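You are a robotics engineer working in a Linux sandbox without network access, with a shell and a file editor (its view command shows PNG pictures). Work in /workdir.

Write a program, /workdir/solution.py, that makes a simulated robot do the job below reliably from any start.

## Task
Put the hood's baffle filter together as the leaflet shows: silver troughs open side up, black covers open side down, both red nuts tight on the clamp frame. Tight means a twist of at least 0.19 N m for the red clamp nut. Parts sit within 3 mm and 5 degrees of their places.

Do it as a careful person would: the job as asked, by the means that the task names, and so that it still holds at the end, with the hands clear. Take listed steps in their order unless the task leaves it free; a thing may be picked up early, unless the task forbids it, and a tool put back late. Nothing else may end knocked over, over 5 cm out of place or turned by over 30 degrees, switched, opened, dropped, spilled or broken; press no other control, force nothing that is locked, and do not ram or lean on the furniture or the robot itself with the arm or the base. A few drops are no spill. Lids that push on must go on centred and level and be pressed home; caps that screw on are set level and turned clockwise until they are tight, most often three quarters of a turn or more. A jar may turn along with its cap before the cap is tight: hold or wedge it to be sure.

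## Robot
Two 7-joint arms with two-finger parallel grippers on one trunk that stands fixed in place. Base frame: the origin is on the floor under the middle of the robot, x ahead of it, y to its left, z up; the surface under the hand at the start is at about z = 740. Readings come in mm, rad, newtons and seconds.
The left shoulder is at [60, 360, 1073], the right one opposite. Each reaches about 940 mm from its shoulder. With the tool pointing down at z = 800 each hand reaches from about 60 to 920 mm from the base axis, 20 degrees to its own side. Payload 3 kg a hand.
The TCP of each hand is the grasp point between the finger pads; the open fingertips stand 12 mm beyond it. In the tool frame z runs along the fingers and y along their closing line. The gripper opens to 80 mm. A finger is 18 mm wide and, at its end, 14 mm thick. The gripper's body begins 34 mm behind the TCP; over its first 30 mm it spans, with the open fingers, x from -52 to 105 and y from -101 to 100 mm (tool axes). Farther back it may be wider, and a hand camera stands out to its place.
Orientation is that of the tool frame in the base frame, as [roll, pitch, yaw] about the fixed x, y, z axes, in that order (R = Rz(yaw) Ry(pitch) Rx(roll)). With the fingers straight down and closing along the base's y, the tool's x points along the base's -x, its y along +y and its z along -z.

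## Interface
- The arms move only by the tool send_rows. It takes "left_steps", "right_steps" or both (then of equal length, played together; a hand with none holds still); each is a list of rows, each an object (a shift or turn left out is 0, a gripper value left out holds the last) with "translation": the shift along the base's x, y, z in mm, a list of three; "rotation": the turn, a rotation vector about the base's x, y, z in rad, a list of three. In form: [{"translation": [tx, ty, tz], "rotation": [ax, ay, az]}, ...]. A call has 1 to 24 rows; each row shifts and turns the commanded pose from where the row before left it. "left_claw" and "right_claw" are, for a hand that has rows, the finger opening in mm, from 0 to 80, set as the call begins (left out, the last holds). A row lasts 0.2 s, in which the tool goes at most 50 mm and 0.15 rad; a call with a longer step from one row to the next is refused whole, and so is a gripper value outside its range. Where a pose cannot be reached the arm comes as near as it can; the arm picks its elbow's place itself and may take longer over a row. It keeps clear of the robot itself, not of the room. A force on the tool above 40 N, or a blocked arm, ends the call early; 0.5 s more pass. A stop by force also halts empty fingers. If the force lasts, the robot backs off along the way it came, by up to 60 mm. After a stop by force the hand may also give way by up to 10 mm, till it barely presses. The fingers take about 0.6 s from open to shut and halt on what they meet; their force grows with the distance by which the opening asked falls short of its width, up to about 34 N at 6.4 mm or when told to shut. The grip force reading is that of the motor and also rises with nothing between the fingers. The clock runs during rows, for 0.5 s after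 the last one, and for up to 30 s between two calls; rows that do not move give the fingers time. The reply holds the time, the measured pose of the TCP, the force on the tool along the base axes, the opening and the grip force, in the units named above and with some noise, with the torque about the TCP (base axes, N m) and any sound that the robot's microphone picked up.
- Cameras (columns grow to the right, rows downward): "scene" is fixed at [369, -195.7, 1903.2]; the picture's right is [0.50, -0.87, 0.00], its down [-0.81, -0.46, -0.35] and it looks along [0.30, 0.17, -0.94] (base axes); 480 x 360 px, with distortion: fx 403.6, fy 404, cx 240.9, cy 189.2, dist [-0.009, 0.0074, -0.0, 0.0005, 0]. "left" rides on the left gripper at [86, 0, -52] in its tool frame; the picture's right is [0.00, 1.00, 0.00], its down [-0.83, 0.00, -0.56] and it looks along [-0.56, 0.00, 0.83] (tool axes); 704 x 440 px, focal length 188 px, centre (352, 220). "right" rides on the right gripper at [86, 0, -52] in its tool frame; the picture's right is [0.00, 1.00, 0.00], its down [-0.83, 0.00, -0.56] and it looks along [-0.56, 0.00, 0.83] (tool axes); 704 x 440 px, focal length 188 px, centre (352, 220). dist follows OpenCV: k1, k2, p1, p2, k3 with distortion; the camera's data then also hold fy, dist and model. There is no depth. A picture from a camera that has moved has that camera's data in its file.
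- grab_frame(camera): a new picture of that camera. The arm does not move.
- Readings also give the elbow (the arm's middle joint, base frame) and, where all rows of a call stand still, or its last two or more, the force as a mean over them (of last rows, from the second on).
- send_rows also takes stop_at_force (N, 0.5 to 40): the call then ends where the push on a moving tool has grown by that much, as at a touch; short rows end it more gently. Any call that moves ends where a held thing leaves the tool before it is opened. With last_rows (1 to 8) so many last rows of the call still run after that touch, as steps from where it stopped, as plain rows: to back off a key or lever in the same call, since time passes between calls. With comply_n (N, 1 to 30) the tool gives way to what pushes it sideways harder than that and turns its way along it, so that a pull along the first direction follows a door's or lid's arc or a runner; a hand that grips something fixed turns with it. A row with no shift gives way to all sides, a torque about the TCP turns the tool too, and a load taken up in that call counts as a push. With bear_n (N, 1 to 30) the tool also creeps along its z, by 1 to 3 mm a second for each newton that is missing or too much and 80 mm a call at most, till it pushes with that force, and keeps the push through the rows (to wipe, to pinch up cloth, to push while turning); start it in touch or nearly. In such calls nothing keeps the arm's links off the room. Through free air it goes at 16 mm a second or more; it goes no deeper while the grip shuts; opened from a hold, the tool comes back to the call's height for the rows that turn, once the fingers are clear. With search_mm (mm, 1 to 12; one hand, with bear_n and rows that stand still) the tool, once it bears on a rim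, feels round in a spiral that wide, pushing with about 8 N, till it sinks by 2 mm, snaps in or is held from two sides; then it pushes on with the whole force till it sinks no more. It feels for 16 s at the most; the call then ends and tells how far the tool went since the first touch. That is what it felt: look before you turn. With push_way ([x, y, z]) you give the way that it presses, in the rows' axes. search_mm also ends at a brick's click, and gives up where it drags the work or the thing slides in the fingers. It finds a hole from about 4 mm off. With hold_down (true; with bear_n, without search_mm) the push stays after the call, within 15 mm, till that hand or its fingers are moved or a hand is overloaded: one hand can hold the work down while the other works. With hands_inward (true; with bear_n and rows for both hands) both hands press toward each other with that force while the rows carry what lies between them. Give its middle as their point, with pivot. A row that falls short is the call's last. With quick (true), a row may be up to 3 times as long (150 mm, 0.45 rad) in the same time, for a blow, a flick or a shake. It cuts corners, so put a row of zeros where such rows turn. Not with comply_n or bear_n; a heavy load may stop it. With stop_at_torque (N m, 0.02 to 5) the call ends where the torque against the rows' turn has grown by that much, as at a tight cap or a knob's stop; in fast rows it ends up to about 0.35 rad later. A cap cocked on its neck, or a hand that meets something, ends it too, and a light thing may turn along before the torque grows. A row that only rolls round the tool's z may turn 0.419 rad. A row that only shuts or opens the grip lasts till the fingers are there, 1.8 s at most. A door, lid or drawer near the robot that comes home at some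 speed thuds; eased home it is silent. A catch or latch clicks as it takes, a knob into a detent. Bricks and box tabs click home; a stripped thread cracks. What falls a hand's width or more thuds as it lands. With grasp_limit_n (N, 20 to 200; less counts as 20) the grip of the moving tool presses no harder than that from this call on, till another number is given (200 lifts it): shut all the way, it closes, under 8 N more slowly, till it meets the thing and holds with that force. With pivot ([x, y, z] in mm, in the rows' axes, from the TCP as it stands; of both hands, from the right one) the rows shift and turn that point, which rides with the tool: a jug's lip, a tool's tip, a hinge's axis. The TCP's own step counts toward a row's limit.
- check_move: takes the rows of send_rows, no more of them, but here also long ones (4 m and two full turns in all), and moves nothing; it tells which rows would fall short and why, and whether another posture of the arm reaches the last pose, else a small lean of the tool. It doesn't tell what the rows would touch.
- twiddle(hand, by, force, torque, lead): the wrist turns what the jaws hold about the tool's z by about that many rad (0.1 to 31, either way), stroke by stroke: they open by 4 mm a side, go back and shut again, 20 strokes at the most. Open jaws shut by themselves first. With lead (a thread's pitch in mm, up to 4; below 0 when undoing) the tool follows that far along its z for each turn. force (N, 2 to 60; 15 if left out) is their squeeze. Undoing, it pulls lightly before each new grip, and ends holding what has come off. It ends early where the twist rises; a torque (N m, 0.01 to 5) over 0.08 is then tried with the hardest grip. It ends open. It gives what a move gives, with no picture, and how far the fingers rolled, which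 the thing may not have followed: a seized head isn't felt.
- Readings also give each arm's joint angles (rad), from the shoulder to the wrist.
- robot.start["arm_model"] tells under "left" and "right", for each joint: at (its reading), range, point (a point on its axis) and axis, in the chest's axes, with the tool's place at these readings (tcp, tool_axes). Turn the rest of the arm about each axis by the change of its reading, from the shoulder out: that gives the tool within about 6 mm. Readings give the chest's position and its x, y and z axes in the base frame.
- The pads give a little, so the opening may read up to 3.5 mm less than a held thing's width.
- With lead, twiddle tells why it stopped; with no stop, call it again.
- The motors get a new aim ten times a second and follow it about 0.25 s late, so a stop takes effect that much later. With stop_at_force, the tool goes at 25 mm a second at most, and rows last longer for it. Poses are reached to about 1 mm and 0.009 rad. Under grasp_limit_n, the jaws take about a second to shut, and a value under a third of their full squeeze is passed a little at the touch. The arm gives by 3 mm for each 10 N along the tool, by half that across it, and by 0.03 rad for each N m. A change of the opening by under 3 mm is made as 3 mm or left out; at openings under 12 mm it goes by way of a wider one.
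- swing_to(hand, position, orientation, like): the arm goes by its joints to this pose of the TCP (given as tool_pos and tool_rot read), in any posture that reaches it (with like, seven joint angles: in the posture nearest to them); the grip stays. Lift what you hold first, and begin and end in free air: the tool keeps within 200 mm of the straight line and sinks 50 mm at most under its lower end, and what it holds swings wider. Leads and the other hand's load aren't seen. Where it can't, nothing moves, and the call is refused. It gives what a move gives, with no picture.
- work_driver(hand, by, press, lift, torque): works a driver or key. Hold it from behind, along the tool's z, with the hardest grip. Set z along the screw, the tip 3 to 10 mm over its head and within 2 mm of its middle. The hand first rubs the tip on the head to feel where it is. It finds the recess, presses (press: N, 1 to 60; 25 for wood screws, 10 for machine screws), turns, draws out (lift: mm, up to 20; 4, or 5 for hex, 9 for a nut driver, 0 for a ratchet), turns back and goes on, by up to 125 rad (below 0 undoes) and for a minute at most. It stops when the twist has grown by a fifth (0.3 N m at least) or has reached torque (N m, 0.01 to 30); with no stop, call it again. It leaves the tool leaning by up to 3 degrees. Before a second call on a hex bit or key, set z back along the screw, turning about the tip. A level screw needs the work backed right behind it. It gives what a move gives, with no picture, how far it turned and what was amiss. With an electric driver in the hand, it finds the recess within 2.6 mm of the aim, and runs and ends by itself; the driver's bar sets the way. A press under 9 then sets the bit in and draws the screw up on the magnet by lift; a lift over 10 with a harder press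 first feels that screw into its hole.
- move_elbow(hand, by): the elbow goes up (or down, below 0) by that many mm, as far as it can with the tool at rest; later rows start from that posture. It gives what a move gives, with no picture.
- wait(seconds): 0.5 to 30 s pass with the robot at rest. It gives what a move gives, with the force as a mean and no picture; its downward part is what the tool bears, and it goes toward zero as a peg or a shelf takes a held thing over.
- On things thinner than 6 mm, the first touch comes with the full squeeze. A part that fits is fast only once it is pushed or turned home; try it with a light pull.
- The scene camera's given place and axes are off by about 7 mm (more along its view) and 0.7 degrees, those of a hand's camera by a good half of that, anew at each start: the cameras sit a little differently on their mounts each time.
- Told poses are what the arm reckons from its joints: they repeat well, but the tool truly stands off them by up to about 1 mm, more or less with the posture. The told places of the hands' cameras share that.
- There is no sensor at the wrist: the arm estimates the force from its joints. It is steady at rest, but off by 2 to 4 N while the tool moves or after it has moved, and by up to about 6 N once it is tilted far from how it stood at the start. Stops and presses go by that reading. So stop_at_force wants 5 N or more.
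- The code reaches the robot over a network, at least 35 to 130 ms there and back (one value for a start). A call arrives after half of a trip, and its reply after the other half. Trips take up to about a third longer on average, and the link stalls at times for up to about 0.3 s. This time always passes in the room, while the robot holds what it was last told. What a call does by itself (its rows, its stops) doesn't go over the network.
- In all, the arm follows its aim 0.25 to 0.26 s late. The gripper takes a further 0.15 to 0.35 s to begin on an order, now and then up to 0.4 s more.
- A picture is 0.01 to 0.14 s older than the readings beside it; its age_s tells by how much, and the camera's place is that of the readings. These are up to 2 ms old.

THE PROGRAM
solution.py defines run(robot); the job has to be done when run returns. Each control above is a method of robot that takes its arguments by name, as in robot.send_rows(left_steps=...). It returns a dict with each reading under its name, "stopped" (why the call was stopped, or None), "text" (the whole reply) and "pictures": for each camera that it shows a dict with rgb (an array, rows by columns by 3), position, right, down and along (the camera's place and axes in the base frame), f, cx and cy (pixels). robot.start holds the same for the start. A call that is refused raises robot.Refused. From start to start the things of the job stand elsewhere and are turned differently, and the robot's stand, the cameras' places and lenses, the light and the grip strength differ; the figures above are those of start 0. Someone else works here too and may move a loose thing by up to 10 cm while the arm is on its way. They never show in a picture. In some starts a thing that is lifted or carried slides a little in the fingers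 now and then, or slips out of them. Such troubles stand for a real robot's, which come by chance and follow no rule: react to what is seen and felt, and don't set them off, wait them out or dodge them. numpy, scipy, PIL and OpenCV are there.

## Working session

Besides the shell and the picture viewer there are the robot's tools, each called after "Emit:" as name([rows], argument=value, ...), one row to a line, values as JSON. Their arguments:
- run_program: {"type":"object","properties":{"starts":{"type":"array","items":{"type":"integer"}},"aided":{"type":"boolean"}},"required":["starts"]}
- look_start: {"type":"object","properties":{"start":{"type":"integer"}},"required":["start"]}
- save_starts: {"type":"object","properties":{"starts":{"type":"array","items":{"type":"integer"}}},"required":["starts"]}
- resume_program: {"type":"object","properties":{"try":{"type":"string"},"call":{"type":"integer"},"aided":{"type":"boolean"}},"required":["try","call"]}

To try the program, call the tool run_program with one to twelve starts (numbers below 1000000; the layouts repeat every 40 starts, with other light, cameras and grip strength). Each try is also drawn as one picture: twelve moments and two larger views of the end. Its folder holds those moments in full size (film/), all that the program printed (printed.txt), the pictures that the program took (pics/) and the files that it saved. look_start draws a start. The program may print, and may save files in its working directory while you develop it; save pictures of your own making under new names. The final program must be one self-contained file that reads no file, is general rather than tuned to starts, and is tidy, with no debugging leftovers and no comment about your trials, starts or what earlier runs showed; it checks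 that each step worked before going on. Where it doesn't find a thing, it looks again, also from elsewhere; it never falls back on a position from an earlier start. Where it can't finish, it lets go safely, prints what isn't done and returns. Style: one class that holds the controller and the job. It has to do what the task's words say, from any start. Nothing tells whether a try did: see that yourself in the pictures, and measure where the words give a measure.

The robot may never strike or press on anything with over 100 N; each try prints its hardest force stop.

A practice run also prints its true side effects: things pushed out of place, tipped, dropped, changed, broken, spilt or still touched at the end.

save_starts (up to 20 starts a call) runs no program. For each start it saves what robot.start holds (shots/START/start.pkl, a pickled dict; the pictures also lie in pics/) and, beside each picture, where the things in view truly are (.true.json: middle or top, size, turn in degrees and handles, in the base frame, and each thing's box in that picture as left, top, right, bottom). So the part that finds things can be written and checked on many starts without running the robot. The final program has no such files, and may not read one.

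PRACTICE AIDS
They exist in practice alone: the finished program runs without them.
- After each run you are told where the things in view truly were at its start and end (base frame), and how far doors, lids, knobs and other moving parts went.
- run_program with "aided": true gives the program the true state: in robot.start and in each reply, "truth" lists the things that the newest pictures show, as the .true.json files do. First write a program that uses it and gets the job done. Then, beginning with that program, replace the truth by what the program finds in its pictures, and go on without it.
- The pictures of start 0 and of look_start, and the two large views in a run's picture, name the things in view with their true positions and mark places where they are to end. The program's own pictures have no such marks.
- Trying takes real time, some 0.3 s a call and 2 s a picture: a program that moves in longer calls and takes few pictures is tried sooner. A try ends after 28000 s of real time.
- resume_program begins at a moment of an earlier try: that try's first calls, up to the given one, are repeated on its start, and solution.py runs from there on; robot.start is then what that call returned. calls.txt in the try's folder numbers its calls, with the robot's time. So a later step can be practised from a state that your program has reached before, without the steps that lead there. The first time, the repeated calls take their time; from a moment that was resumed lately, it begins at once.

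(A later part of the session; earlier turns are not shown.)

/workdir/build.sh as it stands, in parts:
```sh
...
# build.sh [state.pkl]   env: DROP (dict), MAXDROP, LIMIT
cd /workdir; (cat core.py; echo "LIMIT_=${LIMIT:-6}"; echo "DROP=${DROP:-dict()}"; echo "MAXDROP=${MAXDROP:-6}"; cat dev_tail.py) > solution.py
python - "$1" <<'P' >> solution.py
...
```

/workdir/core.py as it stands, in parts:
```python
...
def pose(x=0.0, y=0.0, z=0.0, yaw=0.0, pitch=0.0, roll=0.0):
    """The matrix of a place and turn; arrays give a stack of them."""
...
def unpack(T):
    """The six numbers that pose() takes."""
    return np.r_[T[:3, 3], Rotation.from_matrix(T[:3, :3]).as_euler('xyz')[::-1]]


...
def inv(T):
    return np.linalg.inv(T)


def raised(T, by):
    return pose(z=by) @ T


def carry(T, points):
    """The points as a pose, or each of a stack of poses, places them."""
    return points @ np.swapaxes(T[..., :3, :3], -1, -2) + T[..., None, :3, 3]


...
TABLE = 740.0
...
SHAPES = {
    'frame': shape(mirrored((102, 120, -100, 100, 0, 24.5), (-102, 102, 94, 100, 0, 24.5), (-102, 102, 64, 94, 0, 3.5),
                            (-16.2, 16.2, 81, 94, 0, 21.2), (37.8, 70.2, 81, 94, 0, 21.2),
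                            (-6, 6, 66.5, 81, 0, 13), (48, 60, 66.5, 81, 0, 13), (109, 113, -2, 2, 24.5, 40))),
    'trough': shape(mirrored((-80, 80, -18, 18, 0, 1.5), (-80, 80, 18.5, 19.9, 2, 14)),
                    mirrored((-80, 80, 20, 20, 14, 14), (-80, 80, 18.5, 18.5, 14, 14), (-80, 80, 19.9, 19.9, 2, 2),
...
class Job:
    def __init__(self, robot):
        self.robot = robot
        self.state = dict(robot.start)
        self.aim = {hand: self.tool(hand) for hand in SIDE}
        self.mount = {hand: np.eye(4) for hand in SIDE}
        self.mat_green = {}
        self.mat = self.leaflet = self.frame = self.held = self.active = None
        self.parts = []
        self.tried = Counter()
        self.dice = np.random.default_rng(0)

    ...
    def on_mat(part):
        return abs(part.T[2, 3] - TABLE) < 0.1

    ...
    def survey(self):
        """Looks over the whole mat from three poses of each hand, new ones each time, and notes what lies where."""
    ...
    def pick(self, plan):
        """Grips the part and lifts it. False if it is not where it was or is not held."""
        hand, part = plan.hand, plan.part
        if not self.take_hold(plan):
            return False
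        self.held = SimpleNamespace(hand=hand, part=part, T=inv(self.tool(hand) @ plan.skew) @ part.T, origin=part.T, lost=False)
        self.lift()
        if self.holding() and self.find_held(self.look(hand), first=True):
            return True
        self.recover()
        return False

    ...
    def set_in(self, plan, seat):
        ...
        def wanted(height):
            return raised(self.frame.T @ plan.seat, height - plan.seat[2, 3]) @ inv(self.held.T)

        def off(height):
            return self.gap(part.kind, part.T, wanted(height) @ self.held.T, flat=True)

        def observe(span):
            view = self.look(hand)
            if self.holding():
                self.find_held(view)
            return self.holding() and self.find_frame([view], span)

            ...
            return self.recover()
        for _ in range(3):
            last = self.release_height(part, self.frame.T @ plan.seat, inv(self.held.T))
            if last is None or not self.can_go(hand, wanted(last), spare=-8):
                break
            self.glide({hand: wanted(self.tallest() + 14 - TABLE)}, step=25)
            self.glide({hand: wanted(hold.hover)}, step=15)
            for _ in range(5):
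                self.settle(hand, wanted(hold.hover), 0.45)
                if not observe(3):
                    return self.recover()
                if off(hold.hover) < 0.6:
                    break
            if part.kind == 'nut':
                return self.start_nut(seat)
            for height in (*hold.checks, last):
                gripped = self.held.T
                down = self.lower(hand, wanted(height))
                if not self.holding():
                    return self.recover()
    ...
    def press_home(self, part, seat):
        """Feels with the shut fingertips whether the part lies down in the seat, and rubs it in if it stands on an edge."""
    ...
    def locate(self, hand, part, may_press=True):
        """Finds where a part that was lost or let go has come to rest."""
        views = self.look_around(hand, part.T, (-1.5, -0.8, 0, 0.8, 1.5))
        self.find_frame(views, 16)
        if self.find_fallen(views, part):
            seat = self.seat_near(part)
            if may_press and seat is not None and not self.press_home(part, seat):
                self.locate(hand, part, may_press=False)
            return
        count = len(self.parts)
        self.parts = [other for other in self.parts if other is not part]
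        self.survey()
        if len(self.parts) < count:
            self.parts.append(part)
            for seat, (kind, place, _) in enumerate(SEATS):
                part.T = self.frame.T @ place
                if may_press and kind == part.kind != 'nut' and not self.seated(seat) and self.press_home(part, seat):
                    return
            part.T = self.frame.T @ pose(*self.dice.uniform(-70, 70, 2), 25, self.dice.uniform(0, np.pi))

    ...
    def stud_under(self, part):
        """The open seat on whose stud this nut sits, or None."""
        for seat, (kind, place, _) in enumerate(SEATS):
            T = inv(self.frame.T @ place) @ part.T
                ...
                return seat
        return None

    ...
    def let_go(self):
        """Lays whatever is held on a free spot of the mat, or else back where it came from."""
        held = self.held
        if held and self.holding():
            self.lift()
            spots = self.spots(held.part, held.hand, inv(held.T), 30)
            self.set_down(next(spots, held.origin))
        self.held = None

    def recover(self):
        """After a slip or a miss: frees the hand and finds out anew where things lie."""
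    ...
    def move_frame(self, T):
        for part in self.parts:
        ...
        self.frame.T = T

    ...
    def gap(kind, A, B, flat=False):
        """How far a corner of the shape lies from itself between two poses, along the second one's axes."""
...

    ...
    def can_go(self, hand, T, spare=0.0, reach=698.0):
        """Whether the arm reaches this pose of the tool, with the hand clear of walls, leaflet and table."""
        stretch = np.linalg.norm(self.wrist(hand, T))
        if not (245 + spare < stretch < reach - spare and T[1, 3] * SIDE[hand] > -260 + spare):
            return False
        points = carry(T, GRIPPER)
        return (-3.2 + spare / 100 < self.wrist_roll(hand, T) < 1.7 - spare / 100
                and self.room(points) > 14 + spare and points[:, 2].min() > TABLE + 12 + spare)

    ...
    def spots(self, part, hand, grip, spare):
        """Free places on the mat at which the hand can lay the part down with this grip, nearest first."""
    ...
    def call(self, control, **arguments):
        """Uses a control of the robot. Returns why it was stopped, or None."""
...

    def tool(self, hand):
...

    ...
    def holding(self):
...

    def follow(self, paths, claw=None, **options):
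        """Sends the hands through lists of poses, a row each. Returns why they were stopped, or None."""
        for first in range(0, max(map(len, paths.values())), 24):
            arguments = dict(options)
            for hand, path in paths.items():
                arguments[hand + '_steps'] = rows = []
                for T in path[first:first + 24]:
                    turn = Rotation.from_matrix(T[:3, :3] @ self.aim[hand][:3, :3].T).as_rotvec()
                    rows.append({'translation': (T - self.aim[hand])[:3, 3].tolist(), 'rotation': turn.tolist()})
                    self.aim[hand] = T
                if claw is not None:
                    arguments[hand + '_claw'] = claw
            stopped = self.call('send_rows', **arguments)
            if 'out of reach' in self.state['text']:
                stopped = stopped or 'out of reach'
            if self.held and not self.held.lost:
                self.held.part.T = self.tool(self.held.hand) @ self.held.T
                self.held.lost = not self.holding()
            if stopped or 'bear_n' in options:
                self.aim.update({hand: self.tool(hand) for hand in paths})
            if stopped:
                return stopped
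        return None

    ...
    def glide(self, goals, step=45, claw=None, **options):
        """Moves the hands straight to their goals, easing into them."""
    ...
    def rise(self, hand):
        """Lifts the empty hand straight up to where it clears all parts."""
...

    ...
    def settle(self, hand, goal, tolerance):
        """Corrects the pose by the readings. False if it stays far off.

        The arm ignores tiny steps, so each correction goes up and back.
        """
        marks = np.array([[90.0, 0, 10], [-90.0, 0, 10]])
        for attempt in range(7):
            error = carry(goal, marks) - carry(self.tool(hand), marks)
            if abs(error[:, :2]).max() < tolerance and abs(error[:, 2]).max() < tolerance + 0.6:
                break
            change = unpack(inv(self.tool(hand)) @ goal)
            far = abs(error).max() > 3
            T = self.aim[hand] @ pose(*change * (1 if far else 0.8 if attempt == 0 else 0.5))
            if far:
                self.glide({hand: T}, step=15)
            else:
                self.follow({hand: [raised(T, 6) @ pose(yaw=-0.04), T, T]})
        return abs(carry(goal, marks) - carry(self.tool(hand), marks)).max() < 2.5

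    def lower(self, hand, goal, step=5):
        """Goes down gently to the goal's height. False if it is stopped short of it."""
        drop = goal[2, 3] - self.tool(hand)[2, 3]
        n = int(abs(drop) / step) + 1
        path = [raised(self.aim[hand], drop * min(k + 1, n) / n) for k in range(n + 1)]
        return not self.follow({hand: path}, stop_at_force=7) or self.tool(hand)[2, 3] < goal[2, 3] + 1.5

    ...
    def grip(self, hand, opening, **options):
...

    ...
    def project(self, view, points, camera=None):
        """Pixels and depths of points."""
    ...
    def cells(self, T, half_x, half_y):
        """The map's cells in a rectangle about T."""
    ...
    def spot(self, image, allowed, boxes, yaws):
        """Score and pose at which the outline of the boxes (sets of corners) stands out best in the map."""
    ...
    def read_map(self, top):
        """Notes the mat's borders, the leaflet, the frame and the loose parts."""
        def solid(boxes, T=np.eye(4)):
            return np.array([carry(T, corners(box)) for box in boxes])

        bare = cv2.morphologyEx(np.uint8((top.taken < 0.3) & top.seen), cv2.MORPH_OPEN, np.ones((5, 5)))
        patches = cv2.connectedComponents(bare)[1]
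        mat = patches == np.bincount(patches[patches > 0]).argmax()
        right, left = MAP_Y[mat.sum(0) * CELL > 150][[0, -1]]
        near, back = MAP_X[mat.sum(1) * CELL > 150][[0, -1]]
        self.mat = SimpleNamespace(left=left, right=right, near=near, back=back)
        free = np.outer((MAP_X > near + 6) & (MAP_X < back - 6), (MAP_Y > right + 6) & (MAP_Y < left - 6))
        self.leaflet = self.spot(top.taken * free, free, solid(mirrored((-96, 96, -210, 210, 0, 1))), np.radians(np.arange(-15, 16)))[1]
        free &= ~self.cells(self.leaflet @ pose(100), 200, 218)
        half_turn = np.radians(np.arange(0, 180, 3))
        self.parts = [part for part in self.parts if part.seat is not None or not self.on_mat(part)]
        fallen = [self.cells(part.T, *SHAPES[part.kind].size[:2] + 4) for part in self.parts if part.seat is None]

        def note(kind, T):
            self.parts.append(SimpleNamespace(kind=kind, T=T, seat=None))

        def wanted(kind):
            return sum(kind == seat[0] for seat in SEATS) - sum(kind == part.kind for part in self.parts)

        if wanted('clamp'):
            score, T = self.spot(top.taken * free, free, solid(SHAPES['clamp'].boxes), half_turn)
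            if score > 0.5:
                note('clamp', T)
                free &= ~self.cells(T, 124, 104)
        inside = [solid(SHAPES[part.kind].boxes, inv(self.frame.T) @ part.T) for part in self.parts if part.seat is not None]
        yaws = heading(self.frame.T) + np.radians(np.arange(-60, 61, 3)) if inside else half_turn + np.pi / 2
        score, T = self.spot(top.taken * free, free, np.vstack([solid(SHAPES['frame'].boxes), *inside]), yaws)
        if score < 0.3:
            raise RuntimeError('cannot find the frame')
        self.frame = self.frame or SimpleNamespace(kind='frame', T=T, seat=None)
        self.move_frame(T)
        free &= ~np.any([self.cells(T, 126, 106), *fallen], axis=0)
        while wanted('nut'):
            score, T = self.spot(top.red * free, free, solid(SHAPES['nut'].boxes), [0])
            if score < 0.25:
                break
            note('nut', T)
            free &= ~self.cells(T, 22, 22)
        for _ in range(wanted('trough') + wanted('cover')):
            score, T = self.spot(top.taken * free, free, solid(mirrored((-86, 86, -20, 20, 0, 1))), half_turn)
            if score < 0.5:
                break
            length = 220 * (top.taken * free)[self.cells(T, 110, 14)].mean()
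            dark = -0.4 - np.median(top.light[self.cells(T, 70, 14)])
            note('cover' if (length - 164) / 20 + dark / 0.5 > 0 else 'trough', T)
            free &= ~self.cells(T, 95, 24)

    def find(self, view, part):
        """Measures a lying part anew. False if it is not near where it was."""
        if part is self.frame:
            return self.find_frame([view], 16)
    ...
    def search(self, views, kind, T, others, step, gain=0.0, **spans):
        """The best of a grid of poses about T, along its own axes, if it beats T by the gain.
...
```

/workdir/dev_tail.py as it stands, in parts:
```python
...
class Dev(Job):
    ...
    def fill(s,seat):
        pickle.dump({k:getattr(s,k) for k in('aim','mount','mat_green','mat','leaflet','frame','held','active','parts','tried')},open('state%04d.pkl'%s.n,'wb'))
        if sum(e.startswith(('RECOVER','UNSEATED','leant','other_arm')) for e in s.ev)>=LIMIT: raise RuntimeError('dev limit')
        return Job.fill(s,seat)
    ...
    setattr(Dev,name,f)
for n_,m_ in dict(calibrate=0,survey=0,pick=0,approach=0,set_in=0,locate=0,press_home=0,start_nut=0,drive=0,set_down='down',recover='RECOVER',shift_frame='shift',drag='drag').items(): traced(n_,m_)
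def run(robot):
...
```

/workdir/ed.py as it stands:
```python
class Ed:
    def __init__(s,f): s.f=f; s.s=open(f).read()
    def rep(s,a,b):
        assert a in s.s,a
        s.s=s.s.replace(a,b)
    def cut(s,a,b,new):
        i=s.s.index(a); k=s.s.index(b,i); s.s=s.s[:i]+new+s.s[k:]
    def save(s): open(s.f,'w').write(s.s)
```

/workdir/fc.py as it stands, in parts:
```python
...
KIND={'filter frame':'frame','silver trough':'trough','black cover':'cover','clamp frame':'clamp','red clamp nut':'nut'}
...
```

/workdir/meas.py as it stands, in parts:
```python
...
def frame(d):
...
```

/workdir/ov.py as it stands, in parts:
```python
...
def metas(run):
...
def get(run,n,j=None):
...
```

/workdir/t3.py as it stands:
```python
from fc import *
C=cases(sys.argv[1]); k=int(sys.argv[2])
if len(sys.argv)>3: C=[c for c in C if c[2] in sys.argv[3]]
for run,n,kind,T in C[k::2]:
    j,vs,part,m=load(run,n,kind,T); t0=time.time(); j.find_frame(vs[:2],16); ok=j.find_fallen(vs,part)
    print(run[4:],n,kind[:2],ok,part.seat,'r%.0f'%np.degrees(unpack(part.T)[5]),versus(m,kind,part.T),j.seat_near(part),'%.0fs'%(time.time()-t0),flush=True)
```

```bash
cd /workdir && python lg.py 033_start56 400 520 | cut -c1-150 | head -150; cat t3.sh; cat t4.py
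```

```text
p400 cover (690.7 183.5 763.8|y176.5 p-1.9 r0.7) s0.63 d[-8. -1.4 12.8] yaw 0.5 tilt 0
#401 l4 (663.3 185.3 816.7|y-3.2 p2.0 r-0.5) o 53.5 N0 F [0.2,1.2,1.6]
p402 cover (688.8 182.5 763.5|y176.9 p-2.5 r2.7) s0.56 d[-9.9 -2.2 12.5] yaw 0.9 tilt 0
#403 l4 (661.6 184.9 801.0|y-3.3 p2.6 r-2.9) o 53.5 N0 F [1.9,0.0,3.1]
#404 l6 (662.0 184.9 780.2|y-3.3 p2.6 r-2.9) o 53.5 N0 F [1.5,2.0,0.9] {saf}
#405 l1 (662.0 184.9 780.3|y-3.3 p2.6 r-2.9) o 0.0 N25 F [1.5,2.0,1.0] {left_claw: 0}
#406 l1 (662.0 184.9 780.3|y-3.3 p2.6 r-2.9) o 53.5 N0 F [1.5,1.9,1.0] {left_claw: 54}
#407 l8 (661.2 184.7 860.3|y-3.3 p2.5 r-2.9) o 53.5 N0 F [0.6,1.0,0.1]
< pick FAILED
> pick left cover grip(14.0 0.0 16.0|y180.0) at(688.8 182.5 763.5|y176.9 p-2.5 r2.7)
> approach left cover
#408 l3 (675.6 184.2 880.3|y-3.3 p2.6 r-2.9) o 53.5 N0 F [2.9,1.1,0.7] {left_claw: 54}
p409 cover (692.0 183.9 759.7|y176.7 p-1.8 r4.8) s0.69 d[-6.8 -0.5 8.7] yaw 0.7 tilt 0
#410 l4 (678.7 186.2 811.9|y-3.1 p2.0 r-4.8) o 53.5 N0 F [0.0,1.1,1.1]
p411 cover (691.9 186.9 758.7|y175.0 p-1.7 r4.7) s0.61 d[-6.8 2.5 7.6] yaw -1.0 tilt 0
#412 l4 (678.3 188.9 795.7|y-5.0 p1.9 r-4.8) o 53.5 N0 F [1.6,1.3,2.2]
#413 l6 (678.8 188.9 775.2|y-5.0 p1.9 r-4.8) o 53.5 N0 F [0.8,0.2,2.6] {saf}
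#414 l1 (678.4 188.7 775.2|y-4.9 p2.0 r-4.7) o 39.2 N33 F [1.4,0.9,2.6] {left_claw: 0}
#415 l5 (678.6 188.8 812.4|y-4.9 p2.0 r-4.7) o 39.2 N33 F [1.9,1.1,-2.2]
p416 held cover (690.4 188.5 795.8|y175.3 p-1.8 r4.7) s0.47 ch 1.9 d[-9.3 3. 7.8] yaw -0.7 tilt 0
> set_in left cover
#417 l7 (650.0 77.5 810.1|y-3.8 p0.4 r-0.2) o 39.2 N33 F [2.1,1.1,0.9]
p418 held cover (669.4 78.2 792.2|y176.4 p-1.0 r0.2) s0.69 ch 7.3 d[-1.5 2.2 5.2] yaw -0.6 tilt 5
p418 frame (695.7 132.1 741.2|y-93.7) s0.80 d[-0.3 1.1 1.2] yaw 0.3 tilt 0
#419 l3 (672.4 77.6 811.5|y-3.8 p-0.5 r0.0) o 39.2 N33 F [0.7,1.0,0.0]
#420 l4 (672.4 77.9 786.5|y-3.9 p-0.5 r0.1) o 39.2 N33 F [1.9,1.4,5.2]
#421 l3 (672.5 77.5 786.6|y-4.0 p-0.7 r0.1) o 39.2 N33 F [1.2,1.2,4.5]
#422 l3 (673.1 77.8 786.0|y-4.0 p-0.6 r0.0) o 39.2 N32 F [0.8,3.8,4.4]
#423 l3 (672.6 76.0 786.6|y-3.6 p-0.4 r0.1) o 39.2 N32 F [0.0,1.3,5.3]
#424 l3 (672.8 78.0 785.8|y-4.0 p-1.0 r-0.3) o 39.2 N33 F [-1.4,2.4,4.6]
#425 l3 (672.3 76.6 786.7|y-3.6 p-0.5 r0.2) o 39.2 N32 F [1.5,1.2,3.9]
#426 l3 (673.3 78.2 785.3|y-4.1 p-0.8 r0.1) o 39.2 N32 F [0.4,2.7,6.1]
#427 l3 (672.8 76.7 786.3|y-3.8 p-0.2 r-0.2) o 39.2 N32 F [1.9,0.1,4.4]
p428 held cover (684.3 77.9 771.0|y176.4 p0.3 r0.2) s0.63 ch 8.3 d[-9.7 2.9 7. ] yaw 0.4 tilt 2
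p428 frame (695.7 131.9 741.2|y-93.9 p0.1 r0.0) s0.78 d[-0.3 0.9 1.2] yaw 0.1 tilt 0
#429 l3 (679.6 77.9 780.6|y-4.1 p-0.1 r0.1) o 39.2 N32 F [-0.5,0.8,1.3]
#430 l3 (681.0 77.2 783.1|y-4.4 p0.3 r-0.1) o 39.2 N32 F [1.2,2.7,-1.3]
#431 l3 (680.7 76.0 784.4|y-4.2 p0.0 r-0.2) o 39.2 N32 F [-0.7,0.9,4.6]
#432 l3 (680.5 76.6 783.2|y-3.9 p0.2 r0.0) o 39.2 N33 F [0.4,0.9,1.2]
#433 l3 (680.8 76.9 783.2|y-3.9 p0.5 r0.2) o 39.2 N32 F [2.2,0.9,-0.6]
#434 l3 (680.2 76.7 783.4|y-4.2 p0.4 r0.1) o 39.2 N32 F [1.3,2.2,0.6]
#435 l3 (680.6 76.9 783.7|y-4.0 p0.4 r-0.0) o 39.2 N33 F [2.8,1.7,-1.3]
p436 held cover (686.1 78.5 774.2|y176.2 p-2.4 r0.0) s0.61 ch 9.2 d[-15.6 3.5 12.2] yaw 0.2 tilt 3
p436 frame (695.6 130.5 740.8|y-93.2 p0.1 r0.1) s0.82 d[0.6 0.5 0.8] yaw 0.8 tilt 0
#437 l3 (687.6 75.3 777.9|y-3.5 p-2.4 r0.0) o 39.2 N32 F [-0.6,2.3,4.7]
#438 l3 (686.4 74.3 777.4|y-3.5 p-2.3 r-0.1) o 39.2 N32 F [1.6,1.8,4.1]
#439 l3 (686.7 74.8 777.4|y-3.3 p-2.1 r-0.1) o 39.2 N32 F [-0.3,1.8,2.3]
p440 held cover (687.4 76.7 775.2|y176.9 p-7.2 r0.1) s0.55 ch 18.2 d[-20.7 3.7 18.1] yaw -0.1 tilt 6
p440 frame (695.9 130.2 741.0|y-93.2 p0.1 r0.1) s0.88 d[0.8 0.2 1. ] yaw 0.8 tilt 0
#441 l5 (691.6 73.5 777.0|y-3.7 p-8.8 r-0.1) o 39.2 N32 F [-5.3,4.5,15.0]
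#442 l3 (692.4 73.3 776.6|y-3.5 p-9.5 r-0.1) o 39.2 N33 F [-8.2,3.6,27.5]
#443 l3 (693.4 73.1 776.8|y-3.5 p-9.6 r-0.1) o 39.2 N32 F [0.4,1.2,5.5]
>> stopped in row 3 (left hand): the force on the tool passed its limit at 41 N (the readings are from after the stop); the commanded pose is now the 
#444 l3 (693.4 73.1 776.7|y-3.5 p-9.7 r-0.1) o 39.2 N33 F [2.0,2.1,14.6]
#445 l3 (693.3 73.1 776.7|y-3.5 p-9.8 r-0.1) o 39.2 N32 F [-0.4,2.4,26.9]
#446 l3 (693.3 73.1 776.6|y-3.5 p-9.7 r-0.1) o 39.2 N32 F [-1.2,1.6,35.6]
#447 l3 (693.5 74.1 776.9|y-3.5 p-9.5 r-0.1) o 39.2 N32 F [-1.2,1.2,6.5]
>> stopped in row 3 (left hand): the force on the tool passed its limit at 43 N (the readings are from after the stop); the commanded pose is now the 
p448 held cover (691.6 76.2 775.7|y176.6 p-1.6 r0.1) s0.68 ch 3.9 d[-25.2 4.2 18.7] yaw 0.6 tilt 6
p448 frame (695.5 130.5 741.2|y-93.3 p0.0 r0.1) s0.71 d[0.5 0.5 1.2] yaw 0.7 tilt 0
#449 l3 (694.5 73.3 776.9|y-3.4 p-10.9 r-0.1) o 39.2 N32 F [-3.0,4.0,18.4]
#450 l3 (694.9 73.1 776.8|y-3.5 p-11.2 r-0.1) o 39.2 N32 F [-8.8,4.9,32.6]
#451 l3 (694.9 73.2 775.5|y-3.4 p-11.8 r-0.1) o 39.5 N33 F [-0.5,1.0,6.2]
>> stopped in row 2 (left hand): the force on the tool passed its limit at 40 N (the readings are from after the stop); the commanded pose is now the 
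#452 l3 (695.7 72.9 775.4|y-3.4 p-11.6 r-0.2) o 39.5 N33 F [-4.6,0.6,15.2]
#453 l3 (695.8 73.0 775.3|y-3.4 p-11.4 r-0.2) o 39.5 N33 F [-3.1,-0.8,25.2]
#454 l3 (696.0 72.9 774.2|y-3.5 p-11.3 r-0.2) o 39.5 N33 F [0.0,-0.2,30.9]
#455 l3 (695.3 73.8 771.4|y-3.5 p-11.4 r-0.2) o 39.5 N33 F [3.2,-3.0,33.7]
p456 held cover (690.3 76.0 766.1|y176.6 p-7.8 r0.2) s0.59 ch 17.5 d[-26.7 4. 8.1] yaw 0.6 tilt 7
p456 frame (695.0 130.6 741.2|y-93.5) s0.73 d[0. 0.6 1.2] yaw 0.5 tilt 0
#457 l4 (695.6 74.7 771.3|y-3.5 p-11.4 r-0.2) o 39.5 N33 F [-1.1,1.2,6.8] {saf}
>> stopped in row 2 (left hand): the force on the tool passed its limit at 45 N (the readings are from after the stop); the commanded pose is now the 
p458 held cover (690.6 76.9 766.0|y176.6 p-7.8 r0.2) s0.46 ch 0.0 d[-27.4 4.9 8. ] yaw 0.6 tilt 7
#459 l4 (696.3 74.3 780.5|y-3.5 p-11.4 r-0.2) o 39.5 N33 F [1.0,1.7,-1.0]
p460 held cover (691.3 76.5 775.2|y176.6 p-7.8 r0.2) s0.52 ch 0.1 d[-26.8 4.5 8.2] yaw 0.6 tilt 7
p460 frame (695.4 130.3 741.2|y-93.3) s0.89 d[0.4 0.3 1.2] yaw 0.7 tilt 0
#461 l4 (696.7 73.5 798.9|y-3.5 p-19.2 r-0.0) o 39.5 N32 F [-0.2,0.7,-0.4]
#462 l4 (697.8 73.2 776.1|y-3.5 p-19.0 r-0.1) o 39.5 N33 F [3.0,1.1,4.9]
#463 l3 (695.6 73.7 772.9|y-3.1 p-19.1 r-0.3) o 39.5 N33 F [1.1,0.6,3.1]
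#464 l3 (695.6 74.7 772.6|y-3.6 p-19.2 r0.2) o 39.5 N33 F [0.6,2.1,1.8]
#465 l3 (696.3 74.3 772.3|y-3.6 p-19.4 r0.2) o 39.5 N34 F [0.1,0.1,0.5]
#466 l3 (696.4 73.8 773.2|y-3.6 p-19.4 r0.1) o 39.5 N33 F [2.9,1.2,-1.7]
#467 l3 (695.9 74.2 773.7|y-3.6 p-19.4 r0.1) o 39.5 N33 F [1.2,1.9,0.6]
#468 l3 (697.2 74.7 774.0|y-3.7 p-19.1 r0.4) o 39.5 N33 F [2.1,2.0,-0.3]
#469 l3 (696.5 74.5 773.0|y-3.6 p-19.1 r0.2) o 39.5 N32 F [-1.6,1.4,-1.1]
p470 held cover (692.1 76.7 767.1|y176.7 p-0.1 r-0.1) s0.40 ch 0.2 d[-27.9 4.7 8.1] yaw 0.7 tilt 7
p470 frame (693.4 131.2 741.4|y-92.8) s0.71 d[-1.6 1.2 1.4] yaw 1.2 tilt 0
#471 l3 (695.5 74.3 775.0|y-2.9 p-19.4 r-0.1) o 39.5 N33 F [1.0,2.1,-0.1]
#472 l3 (695.1 74.8 773.4|y-3.0 p-19.0 r-0.0) o 39.5 N33 F [-1.1,0.7,-0.4]
p473 held cover (692.2 76.9 760.8|y177.2 p7.4 r0.1) s0.54 ch 19.1 d[-27.7 3.9 0.7] yaw 0.2 tilt 7
p473 frame (695.5 130.5 740.9|y-93.4) s0.71 d[0.5 0.5 0.9] yaw 0.6 tilt 0
#474 l5 (696.7 74.7 781.3|y-3.5 p-12.2 r-0.2) o 39.5 N33 F [0.1,1.4,1.5]
#475 l3 (697.4 74.3 780.9|y-3.5 p-12.2 r0.1) o 39.5 N33 F [2.2,0.9,3.0]
#476 l3 (696.7 74.5 780.5|y-3.7 p-11.6 r0.1) o 39.5 N33 F [0.0,2.3,3.6]
p477 held cover (695.2 76.6 769.7|y176.5 p1.6 r-0.0) s0.54 ch 3.9 d[-24. 4.6 5.7] yaw 0.5 tilt 1
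p477 frame (695.4 130.4 741.2|y-93.5) s0.82 d[0.4 0.4 1.2] yaw 0.5 tilt 0
#478 l3 (693.7 74.4 778.9|y-3.6 p-10.0 r0.2) o 39.5 N33 F [1.1,2.4,2.9]
p479 held cover (693.1 76.4 769.8|y176.6 p1.9 r-0.2) s0.75 ch 4.8 d[-23.1 4.4 6.8] yaw 0.6 tilt 2
p479 frame (695.9 130.3 741.1|y-93.3 p0.0 r0.1) s0.79 d[0.9 0.3 1.1] yaw 0.7 tilt 0
#480 l4 (693.3 74.5 770.9|y-3.6 p-10.0 r0.2) o 39.5 N33 F [-0.4,2.8,0.9] {saf}
>> stopped in row 4 (left hand): the force on the tool changed by as much as was asked; the commanded pose now lies on the rows line,as far along as t
p481 held cover (689.7 76.7 765.7|y176.7 p-7.8 r-0.2) s0.58 ch 19.4 d[-25.3 4.6 8.7] yaw 0.7 tilt 6
#482 l4 (693.7 74.1 781.1|y-3.6 p-10.0 r0.2) o 39.5 N33 F [0.5,1.6,-2.8]
p483 held cover (692.8 76.1 781.6|y176.6 p0.2 r-0.2) s0.80 ch 18.7 d[-23.2 4.1 13.6] yaw 0.6 tilt 7
p483 frame (695.8 130.4 740.9|y-93.2 p0.0 r0.1) s0.79 d[0.8 0.4 0.9] yaw 0.8 tilt 0
> recover
#484 l3 (693.2 74.1 791.7|y-3.6 p-10.0 r0.2) o 39.5 N33 F [0.6,1.8,-2.7]
> set_down
#485 l7 (693.6 184.3 810.0|y-4.2 p-8.3 r-4.6) o 39.5 N32 F [-0.7,-1.2,0.3]
#486 l5 (694.3 184.7 772.1|y-4.1 p-8.7 r-4.4) o 39.5 N33 F [-0.4,1.7,5.9]
#487 l4 (694.5 184.5 772.2|y-4.2 p-8.7 r-4.6) o 39.5 N32 F [1.1,0.9,1.8] {saf}
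>> stopped in row 2 (left hand): the force on the tool changed by as much as was asked; the commanded pose now lies on the rows line,as far along as t
#488 l1 (693.0 184.9 771.9|y-4.2 p-8.3 r-4.9) o 53.5 N0 F [0.3,1.1,0.8] {left_claw: 54}
#489 l8 (693.3 184.8 859.1|y-4.2 p-8.3 r-4.9) o 53.5 N0 F [0.0,1.8,0.2]
> survey
#490 l12 (538.1 370.0 1229.0|y0.1 p0.5 r-0.1) o 53.5 N0 F [2.7,0.0,0.4]
#491 l11 (675.9 236.5 1038.6|y65.2 p0.7 r-0.0) o 19.6 N0 F [1.7,1.7,0.1] {left_claw: 20,right_claw: 20}
#491 r11 (676.7 -234.6 1039.6|y-65.3 p0.1 r0.1) o 19.6 N0 F [0.6,1.3,1.3] {left_claw: 20,right_claw: 20}
#494 l20 (686.5 321.7 1038.6|y-71.5 p0.7 r-0.0) o 19.6 N0 F [0.6,2.7,0.6] {left_claw: 20,right_claw: 20}
#494 r20 (687.7 -319.9 1039.9|y71.4 p0.2 r0.2) o 19.6 N0 F [1.2,3.8,-1.8] {left_claw: 20,right_claw: 20}
#495 t760 swing l0 (686.5 321.7 1038.5|y-71.4 p0.5 r0.1) o 19.6 N0 F [1.0,1.7,-1.0]
#497 t762 swing r0 (688.0 -320.1 1039.7|y71.4 p0.2 r0.2) o 19.6 N0 F [1.5,2.3,-0.8]
#499 l11 (432.0 299.1 1040.3|y-4.9 p0.1 r-0.0) o 19.6 N0 F [1.8,0.7,0.3] {left_claw: 20,right_claw: 20}
#499 r11 (432.4 -297.8 1039.5|y5.0 p-0.1 r-0.2) o 19.6 N0 F [0.8,0.8,-2.3] {left_claw: 20,right_claw: 20}
#502 l8 (540.6 370.6 1230.2|y-0.1 p0.1 r0.0) o 19.6 N0 F [0.5,0.9,-1.2]
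#502 r8 (540.1 -449.7 1229.7|y0.2 p0.3 r0.0) o 19.6 N0 F [-0.2,0.9,-1.6]
mat [730,-458,265,1126] leaflet (1012.0 190.0 740.0|y-2.0)
> press_home 2
#503 l14 (675.9 101.3 809.1|y-3.1 p0.4 r-0.2) o 0.0 N26 F [0.3,1.4,2.0] {left_claw: 0}
#504 l3 (676.1 101.4 787.3|y-3.1 p0.3 r-0.2) o 0.0 N26 F [3.1,0.8,1.5]
#505 l5 (675.9 101.2 772.3|y-3.1 p0.3 r-0.2) o 0.0 N26 F [0.0,1.7,2.2] {saf}
#506 l7 (675.8 101.6 761.3|y-3.1 p0.3 r-0.2) o 0.0 N26 F [0.9,4.2,1.6] {saf}
#507 l4 (676.6 101.3 760.7|y-3.1 p0.2 r-0.2) o 0.0 N26 F [-1.7,5.2,7.0] {bear_n: 6}
TOUCH trough 1.4 d[ 1.5 -3. 0. ] yaw -0.2 tilt 0
#508 l9 (676.1 101.5 857.0|y-3.1 p0.3 r-0.2) o 0.0 N26 F [2.3,-0.3,1.0]
> press_home 4
#509 l4 (679.3 182.2 824.3|y-3.2 p0.0 r0.2) o 0.0 N26 F [0.9,0.6,1.0] {left_claw: 0}
#510 l3 (679.7 182.4 802.2|y-3.3 p0.0 r0.3) o 0.0 N26 F [0.7,2.8,1.6]
#511 l3 (679.8 181.6 804.5|y-3.2 p-0.1 r-0.4) o 0.0 N26 F [0.9,2.8,2.0]
#512 l4 (680.0 182.2 790.8|y-3.2 p-0.1 r-0.3) o 0.0 N25 F [1.6,1.8,1.2] {saf}
#513 l7 (680.6 181.8 781.7|y-3.2 p-0.3 r-0.4) o 0.0 N26 F [-0.3,1.4,6.5] {saf}
#514 l4 (680.6 181.9 781.7|y-3.2 p-0.3 r-0.4) o 0.0 N26 F [-0.2,1.4,6.5] {bear_n: 6}
#515 l4 (680.5 181.8 781.7|y-3.2 p-0.3 r-0.4) o 0.0 N26 F [0.9,1.5,4.7] {bear_n: 6}
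#516 l4 (680.3 179.9 781.6|y-3.1 p-0.3 r-0.3) o 0.0 N26 F [-1.1,4.4,6.8] {bear_n: 6}
#517 l4 (680.9 184.0 781.8|y-3.3 p-0.2 r-0.4) o 0.0 N26 F [-0.8,-1.2,3.9] {bear_n: 6}
#518 l4 (681.6 183.1 781.6|y-3.1 p-0.3 r-0.3) o 0.0 N26 F [-2.9,3.3,7.3] {bear_n: 6}
TOUCH cover 4.4 d[-16.9 -3.1 -6. ] yaw 0.8 tilt 6
#519 l8 (679.9 182.5 857.4|y-3.2 p-0.1 r-0.4) o 0.0 N26 F [-0.7,-0.4,1.3]
< press_home FAILED
> locate left
export OMP_NUM_THREADS=1 OPENBLAS_NUM_THREADS=1
(python t3.py "$1" 0 $2 > ta.txt 2>&1 & python t3.py "$1" 1 $2 > tb.txt 2>&1; wait); sort -V ta.txt tb.txt
from fc import *
rows=[]
want=[a.split(':') for a in sys.argv[1:]]
for run,n,kind,T in cases('0[2-9]*'):
    if [run,str(n)] not in want: continue
    j,vs,part,m=load(run,n,kind,T); ims=[]
    for v in [vs[k] for k in (4,0,3,2)]:
        c=j.project(v,carry(T,np.array([[0,0,7.]])))[0][0].astype(int); c=np.clip(c,100,[604,340])
        im=cv2.resize((255*(v.rgb[c[1]-100:c[1]+100,c[0]-100:c[0]+100]/255)**.8).astype(np.uint8),None,fx=2,fy=2,interpolation=cv2.INTER_CUBIC); ims.append(im[::-1,::-1])
    rows.append(np.hstack(ims))
cv2.imwrite('v/a.png',np.vstack(rows)[...,::-1])
```

```bash
cd /workdir && cp core.py core_033.py && python - <<'P'
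from ed import Ed
e=Ed('core.py')
e.rep("""            if self.held and not self.held.lost:
                self.held.part.T = self.tool(self.held.hand) @ self.held.T
                self.held.lost = not self.holding()
""","""            if self.held and not self.held.lost:
                self.track_held()
""")
e.rep("""    def follow(self, paths, claw=None, **options):
""","""    def track_held(self):
        \"\"\"After a move: notes where the held part is now, or where it was lost.\"\"\"
        slipped = 'left the tool' in self.state['text']
        if slipped:
            self.call('wait', seconds=1)
        if slipped or self.holding():
            self.held.part.T = self.tool(self.held.hand) @ self.held.T
        self.held.lost = not self.holding()

    def follow(self, paths, claw=None, **options):
""")
e.rep("points[:, 2].min() > TABLE + 12 + spare)","points[:, 2].min() > TABLE + 12 + min(spare, 0))")
e.rep("""            spots = self.spots(held.part, held.hand, inv(held.T), 30)
""","""            spots = (spot for spare in (30, 10, -8) for spot in self.spots(held.part, held.hand, inv(held.T), spare))
""")
# survey cross-check
e.rep("""        self.parts = [part for part in self.parts if part.seat is not None or not self.on_mat(part)]
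        fallen = [self.cells(part.T, *SHAPES[part.kind].size[:2] + 4) for part in self.parts if part.seat is None]
""","""        fallen = [part for part in self.parts if part.seat is None and not self.on_mat(part)]
        self.parts = [part for part in self.parts if part.seat is not None]
        under_fallen = [self.cells(part.T, *SHAPES[part.kind].size[:2] + 4) for part in fallen]
""")
e.rep("""        if wanted('clamp'):
            score, T = self.spot(top.taken * free, free, solid(SHAPES['clamp'].boxes), half_turn)
""","""        if wanted('clamp'):
            open_mat = free & ~np.any([~free, *under_fallen], axis=0)
            score, T = self.spot(top.taken * open_mat, open_mat, solid(SHAPES['clamp'].boxes), half_turn)
""")
e.rep("""        self.move_frame(T)
        free &= ~np.any([self.cells(T, 126, 106), *fallen], axis=0)
""","""        if self.gap('frame', T, self.frame.T, flat=True) > 7:
            self.move_frame(T)
        free &= ~np.any([self.cells(T, 126, 106), *under_fallen], axis=0)
""")
e.rep("""            free &= ~self.cells(T, 95, 24)
""","""            free &= ~self.cells(T, 95, 24)
        for part in fallen:
            if wanted(part.kind) > 0:
                self.parts.append(part)
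""")
e.rep("""            if may_press and seat is not None and not self.press_home(part, seat):
                self.locate(hand, part, may_press=False)
            return
""","""            if may_press and seat is not None:
                if not self.press_home(part, seat):
                    self.locate(hand, part, may_press=False)
            elif not self.on_mat(part) and self.stud_under(part) is None:
                self.survey()
            return
""")
e.save()
P
grep -n "open_mat" core.py; sed -n '/def take_hold/,/def set_in/p' core.py
```

```text
1129:            open_mat = free & ~np.any([~free, *under_fallen], axis=0)
1130:            score, T = self.spot(top.taken * open_mat, open_mat, solid(SHAPES['clamp'].boxes), half_turn)
    def take_hold(self, plan):
        """Shuts the fingers on the part where the plan says."""
        hand, hold = plan.hand, HOLDS[plan.part.kind]
        if not self.approach(plan, hold.wide):
            return False
        if self.lower(hand, plan.part.T @ plan.grip):
            self.grip(hand, 0)
            if abs(self.opening(hand) - hold.width) < 1.4 + 0.03 * hold.width:
                return True
            self.grip(hand, hold.wide)
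        self.rise(hand)
        return False

    def approach(self, plan, opening):
        """Comes to just over the part, looking at it from high and from low. False if plans must change."""
        hand, part = plan.hand, plan.part
        self.use(hand)
        for height in (100, 36):
            before = part.T
            if height == 100:
                self.travel(hand, raised(part.T @ plan.grip, height), claw=opening)
            else:
                self.glide({hand: raised(part.T @ plan.grip, height)})
            if not self.find(self.look(hand), part):
                if self.on_mat(part):
                    self.survey()
                else:
                    self.locate(hand, part)
                return False
            if self.gap(part.kind, before, part.T) > 9:
                return False
        self.tried[plan.key] += 1
        return self.settle(hand, raised(part.T @ plan.grip, 20), 0.8)

    def set_in(self, plan, seat):
```

```bash
cd /workdir && python - <<'P'
from ed import Ed
e=Ed('core.py')
e.cut("        fallen = [part for part in self.parts if part.seat is None and not self.on_mat(part)]","        def note(kind, T):",
"""        fallen = [part for part in self.parts if part.seat is None and not self.on_mat(part)]
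        self.parts = [part for part in self.parts if part.seat is not None]
        covered = [self.cells(part.T, *SHAPES[part.kind].size[:2] + 5) for part in fallen]
        inside = [solid(SHAPES[part.kind].boxes, inv(self.frame.T) @ part.T) for part in self.parts]

""")
e.rep("""            open_mat = free & ~np.any([~free, *under_fallen], axis=0)
            score, T = self.spot(top.taken * open_mat, open_mat, solid(SHAPES['clamp'].boxes), half_turn)
""","""            beside = free & ~np.any([self.cells(self.frame.T, 120, 100), *covered], axis=0) if inside else free
            score, T = self.spot(top.taken * beside, beside, solid(SHAPES['clamp'].boxes), half_turn)
""")
e.rep("""        inside = [solid(SHAPES[part.kind].boxes, inv(self.frame.T) @ part.T) for part in self.parts if part.seat is not None]
""","")
e.rep("*under_fallen]","*covered]")
e.rep('''        """Notes the mat's borders, the leaflet, the frame and the loose parts."""''',
'''        """Notes the mat's borders, the leaflet, the frame and the loose parts.

        A part thought to lie askew somewhere is forgotten if the mat holds all that are left of its kind.
        """''')
e.rep("""            self.grip(hand, hold.wide)
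        self.rise(hand)
        return False
""","""            self.grip(hand, hold.wide)
        self.rise(hand)
        self.missed(plan)
        return False

    def missed(self, plan):
        \"\"\"Looks anew for a part that was not as expected: over the whole mat, and every other time from close by.\"\"\"
        self.misses += 1
        if plan.part is self.frame or self.on_mat(plan.part) and self.misses % 2:
            self.survey()
        else:
            self.locate(plan.hand, plan.part)
""")
e.rep("""                if self.on_mat(part):
                    self.survey()
                else:
                    self.locate(hand, part)
                return False
""","""                self.missed(plan)
                return False
""")
e.rep("""        self.tried = Counter()
""","""        self.tried, self.misses = Counter(), 0
""")
e.rep("""        self.held = SimpleNamespace(hand=hand, part=part, T=inv""","""        self.misses = 0
        self.held = SimpleNamespace(hand=hand, part=part, T=inv""")
e.rep("""                self.settle(hand, wanted(hold.hover), 0.45)
                if not observe(3):
                    return self.recover()
""","""                if not (self.settle(hand, wanted(hold.hover), 0.45) and observe(3)):
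                    return self.recover()
""")
e.cut("        marks = np.array([[90.0, 0, 10], [-90.0, 0, 10]])","    def lower(self","""        marks = np.array([[90.0, 0, 10], [-90.0, 0, 10]])
        for attempt in range(7):
            error = carry(goal, marks) - carry(self.tool(hand), marks)
            if abs(error[:, :2]).max() < tolerance and abs(error[:, 2]).max() < tolerance + 0.6:
                break
            if self.state[hand + '_contact_force'][2] > 12:
                return False
            change = unpack(inv(self.tool(hand)) @ goal)
            far = abs(error).max() > 3
            T = self.aim[hand] @ pose(*change * (1 if far else 0.8 if attempt == 0 else 0.5))
            if far:
                self.glide({hand: T}, step=15)
            else:
                self.follow({hand: [raised(T, 6) @ pose(yaw=-0.04), T, T]})
        return abs(carry(goal, marks) - carry(self.tool(hand), marks)).max() < 2.5

""")
e.rep("""Corrects the pose by the readings. False if it stays far off.""","""Corrects the pose by the readings. False if it stays far off or bears on something.""")
e.save()
e=Ed('dev_tail.py')
e.rep("'parts','tried')","'parts','tried','misses')")
e.rep("drag='drag')","drag='drag',missed='missed')")
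e.save()
P
grep -c . core.py; grep -h "F \[" runs/033_start4[1-7]/log.txt | grep -v "saf\|bear_n\|stop_at" | python -c "
import sys,re,numpy as np
z=[float(re.search(r'F \[([^\]]*)\]',l).group(1).split(',')[2]) for l in sys.stdin]
print(len(z),np.percentile(z,[0,1,50,99,99.9,100]))"
```

```text
1270
1794 [-5.6   -4.107 -0.5    2.507  3.3    4.2  ]
```

```bash
cd /workdir && grep -H "FALLEN.*nut" runs/*/log.txt | sed 's/runs\///; s/\/log.txt: *FALLEN//' | cut -c1-150 | awk '{k=$1; c[k]++; if(c[k]<=3) print}' | head -70; cat fc.py
```

```text
024_start11 p411 nut True (593.1 -141.0 740.0|y-30.2 p0.0 r0.0) TRUE d[1.1 1.  0.5] yaw 49.8 tilt 0
024_start11 p438 nut True (640.2 -158.6 740.0|y-5.3 p0.0 r0.0) TRUE d[1.2 1.4 0.5] yaw -42.3 tilt 0
024_start11 p574 nut True (526.0 -91.0 768.6|y4.4 p-2.6 r2.5) TRUE d[0.7 1.7 0.1] yaw -85.6 tilt 0
024_start12 p537 nut True (481.0 -239.8 740.0|y-149.6 p0.0 r0.0) TRUE d[-0.   0.2  0.5] yaw 6.4 tilt 0
024_start12 p569 nut True (682.6 160.1 740.0|y-75.1 p0.0 r0.0) TRUE d[ 0.6 -0.9  0.5] yaw 63.9 tilt 0
024_start12 p594 nut True (681.3 136.2 740.0|y-16.2 p0.0 r0.0) TRUE d[ 0.3 -0.8  0.5] yaw -50.2 tilt 0
024_start13 p536 nut True (515.3 -223.6 740.0|y-163.3 p0.0 r0.0) TRUE d[ 0.3 -0.6  0.5] yaw 81.7 tilt 0
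024_start13 p572 nut True (559.3 36.3 774.5|y13.5 p-0.3 r0.0) TRUE d[ 0.2 -0.7 -0. ] yaw 47.5 tilt 0
024_start8 p470 nut True (734.0 91.6 771.2|y3.2 p-20.8 r2.6) TRUE d[-0.7  0.2  0.2] yaw 38.2 tilt 23
024_start8 p587 nut True (486.7 -194.0 740.0|y-138.0 p0.0 r0.0) TRUE d[-0.3 -0.   0.5] yaw -10.0 tilt 0
024_start8 p611 nut True (493.9 -45.7 740.0|y-141.8 p0.0 r0.0) TRUE d[-0.1 -0.7  0.5] yaw -14.8 tilt 0
025_start4 p376 nut False (717.1 -21.2 809.9|y24.5 p-0.0 r0.4) TRUE d[ 52.1 -17.3  57.4] yaw 27.5 tilt 90
025_start4 p401 nut False (703.4 58.3 765.0|y119.6 p-0.0 r0.4) TRUE d[38.4 62.3 12.5] yaw -57.4 tilt 90
025_start4 p427 nut False (762.4 124.0 765.0|y-148.1 p-0.0 r0.4) TRUE d[ 97.4 128.1  12.5] yaw 34.9 tilt 90
026_start15 p760 nut True (574.7 145.3 767.8|y-20.4 p3.6 r0.4) TRUE d[ 0.1  0.1 -0.7] yaw -9.4 tilt 0
026_start19 p442 nut True (638.4 212.6 735.5|y84.7 p-8.1 r-2.5) TRUE d[-0.   1.6 -4.1] yaw 16.7 tilt 180
026_start19 p600 nut False (636.2 148.4 773.0|y96.8 p0.0 r0.0) TRUE d[-0.8  2.4 18.5] yaw -63.2 tilt 122
026_start19 p626 nut False (620.8 4.9 765.0|y165.9 p0.0 r0.0) TRUE d[-24.2  56.9  -3.5] yaw 67.9 tilt 0
from ov import *
import re,glob,sys,time
KIND={'filter frame':'frame','silver trough':'trough','black cover':'cover','clamp frame':'clamp','red clamp nut':'nut'}
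def cases(pat):
    out=[]
    for d in [f[:-8] for f in sorted(glob.glob('runs/'+pat+'/log.txt'))]:
        for m in re.finditer(r'FALLEN p(\d+) (\w+) \w+ \((\S+) (\S+) (\S+)\|y(\S+) p(\S+) r(\S+)\)',open(d+'/log.txt').read()):
            g=m.groups(); v=np.array(g[2:],float); out.append((d[5:],int(g[0]),g[1],pose(*v[:3],*np.radians(v[3:]))))
    return out
def load(run,last,kind,T,k=5):
    M=metas(run); ns=[n for n in sorted(M) if n<=last][-k:]
    V=[get(run,n) for n in ns]; j=V[-1][0]; vs=[v for _,v,_ in V]; m=V[-1][2]
    part=min((p for p in j.parts if p.seat is None and p.kind==kind),key=lambda p:np.linalg.norm(p.T[:2,3]-T[:2,3])+100*j.on_mat(p))
    j.mat=SimpleNamespace(left=700,right=-500,near=260,back=1100)
    try: j.leaflet=L(sorted(glob.glob(f'runs/{run}/state*.pkl'))[0])['leaflet']
    except Exception: pass
    return j,vs,part,m
def versus(m,kind,T):
    c=carry(T,np.array([[0,0,SHAPES[kind].size[2]/2]]))[0]
    t=min((t for t in m['truth'] if KIND.get(t['name'])==kind),key=lambda t:np.linalg.norm(c-t['centre']))
    lo=carry(T,corners(SHAPES[kind].hull[0]))[:,2]
    return 'd%s tilt %d/%.0f z[%.0f %.0f]'%((c-t['centre']).round().astype(int),t['tilt'],np.degrees(np.arccos(min(1,T[2,2]))),lo.min()-t['foot_top_z'][0],lo.max()-t['foot_top_z'][1])
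```

```bash
cd /workdir && cat ov.py && cat > t5.py <<'P'
from fc import *
rows=[]
for a in sys.argv[1:]:
    run,n=a.split(':'); n=int(n); M=metas(run); ns=[k for k in sorted(M) if k<=n][-5:]
    V=[get(run,k) for k in ns]; m=V[-1][2]
    ts=[t for t in m['truth'] if KIND.get(t['name'])=='nut']; t=max(ts,key=lambda t:t['tilt']); print(a,t)
    ims=[]
    for j,v,_ in V:
        c=j.project(v,np.array([t['centre']],float))[0][0].astype(int); c=np.clip(c,45,[659,395])
        ims.append(cv2.resize(v.rgb[c[1]-45:c[1]+45,c[0]-45:c[0]+45].astype(np.uint8),None,fx=3.4,fy=3.4,interpolation=cv2.INTER_CUBIC)[::-1,::-1])
    rows.append(np.hstack(ims))
cv2.imwrite('v/a.png',np.vstack(rows)[...,::-1])
P
python t5.py 025_start4:376 026_start19:442 026_start19:600 024_start11:599 024_start8:470
```

```text
from core import *
import core,pickle,sys
from vt import L,mont
def txt(T):
    e=np.degrees(Rotation.from_matrix(T[:3,:3]).as_euler('xyz')); return '(%.1f %.1f %.1f|y%.1f p%.1f r%.1f)'%(*T[:3,3],e[2],e[1],e[0])
_M={}
def metas(run):
    if run not in _M: _M[run]={m['n']:m for m in L(f'runs/{run}/meta.pkl')}
    return _M[run]
_S=L('shots/0/start.pkl')
def get(run,n,j=None):
    m=metas(run)[n]; j=j or Job(SimpleNamespace(start=_S)); j.mount[m['hand']]=m['mount']
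    rgb=cv2.imread(f'runs/{run}/p{n:04d}.png')[...,::-1].copy()
    v=j.make_view(m['hand'],{**m['pic'],'rgb':rgb},m['tool'],m['opening']); v.rgb=rgb; v.n=n
    P=[SimpleNamespace(kind=k,T=T.copy(),seat=s) for k,T,s in m['parts']]
    if P: j.frame,j.parts=P[0],P[1:]
    return j,v,m
def draw(j,v,items,others=(),s=2,crop=None,gamma=1):
    im=(255*(v.rgb/255.)**gamma).astype(np.uint8)
    im=cv2.resize(im,None,fx=s,fy=s,interpolation=cv2.INTER_CUBIC); A=[]
    for k,T in items:
        for a in j.outline(v,k,T,[o for o in [*items,*others] if o[1] is not T]).pixels:
            A.append(a); cv2.circle(im,tuple(np.round((a+.5)*s-.5).astype(int)),0 if s<3 else 1,(255,0,0),-1)
    if crop is True:
        A=np.array(A); crop=(*np.maximum(A.min(0)-12,0).astype(int),*(A.max(0)+12).astype(int))
    if crop: im=im[crop[1]*s:crop[3]*s,crop[0]*s:crop[2]*s]
    return im[::-1,::-1]
025_start4:376 {'name': 'red clamp nut', 'centre': [665.0, -4.0, 760.0], 'size': [26.0, 26.0, 15.0], 'yaw': -3.0, 'tilt': 90, 'foot_top_z': [746.0, 774.0]}
026_start19:442 {'name': 'red clamp nut', 'centre': [638.0, 210.0, 747.0], 'size': [26.0, 26.0, 15.0], 'yaw': -112.0, 'tilt': 180, 'foot_top_z': [740.0, 755.0]}
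026_start19:600 {'name': 'red clamp nut', 'centre': [637.0, 146.0, 762.0], 'size': [26.0, 26.0, 15.0], 'yaw': 160.0, 'tilt': 122, 'foot_top_z': [742.0, 781.0]}
024_start11:599 {'name': 'red clamp nut', 'centre': [449.0, 6.0, 747.0], 'size': [26.0, 26.0, 15.0], 'yaw': 78.0, 'tilt': 180, 'foot_top_z': [740.0, 755.0]}
024_start8:470 {'name': 'red clamp nut', 'centre': [732.0, 91.0, 778.0], 'size': [26.0, 26.0, 15.0], 'yaw': -35.0, 'tilt': 23, 'foot_top_z': [764.0, 792.0]}
```

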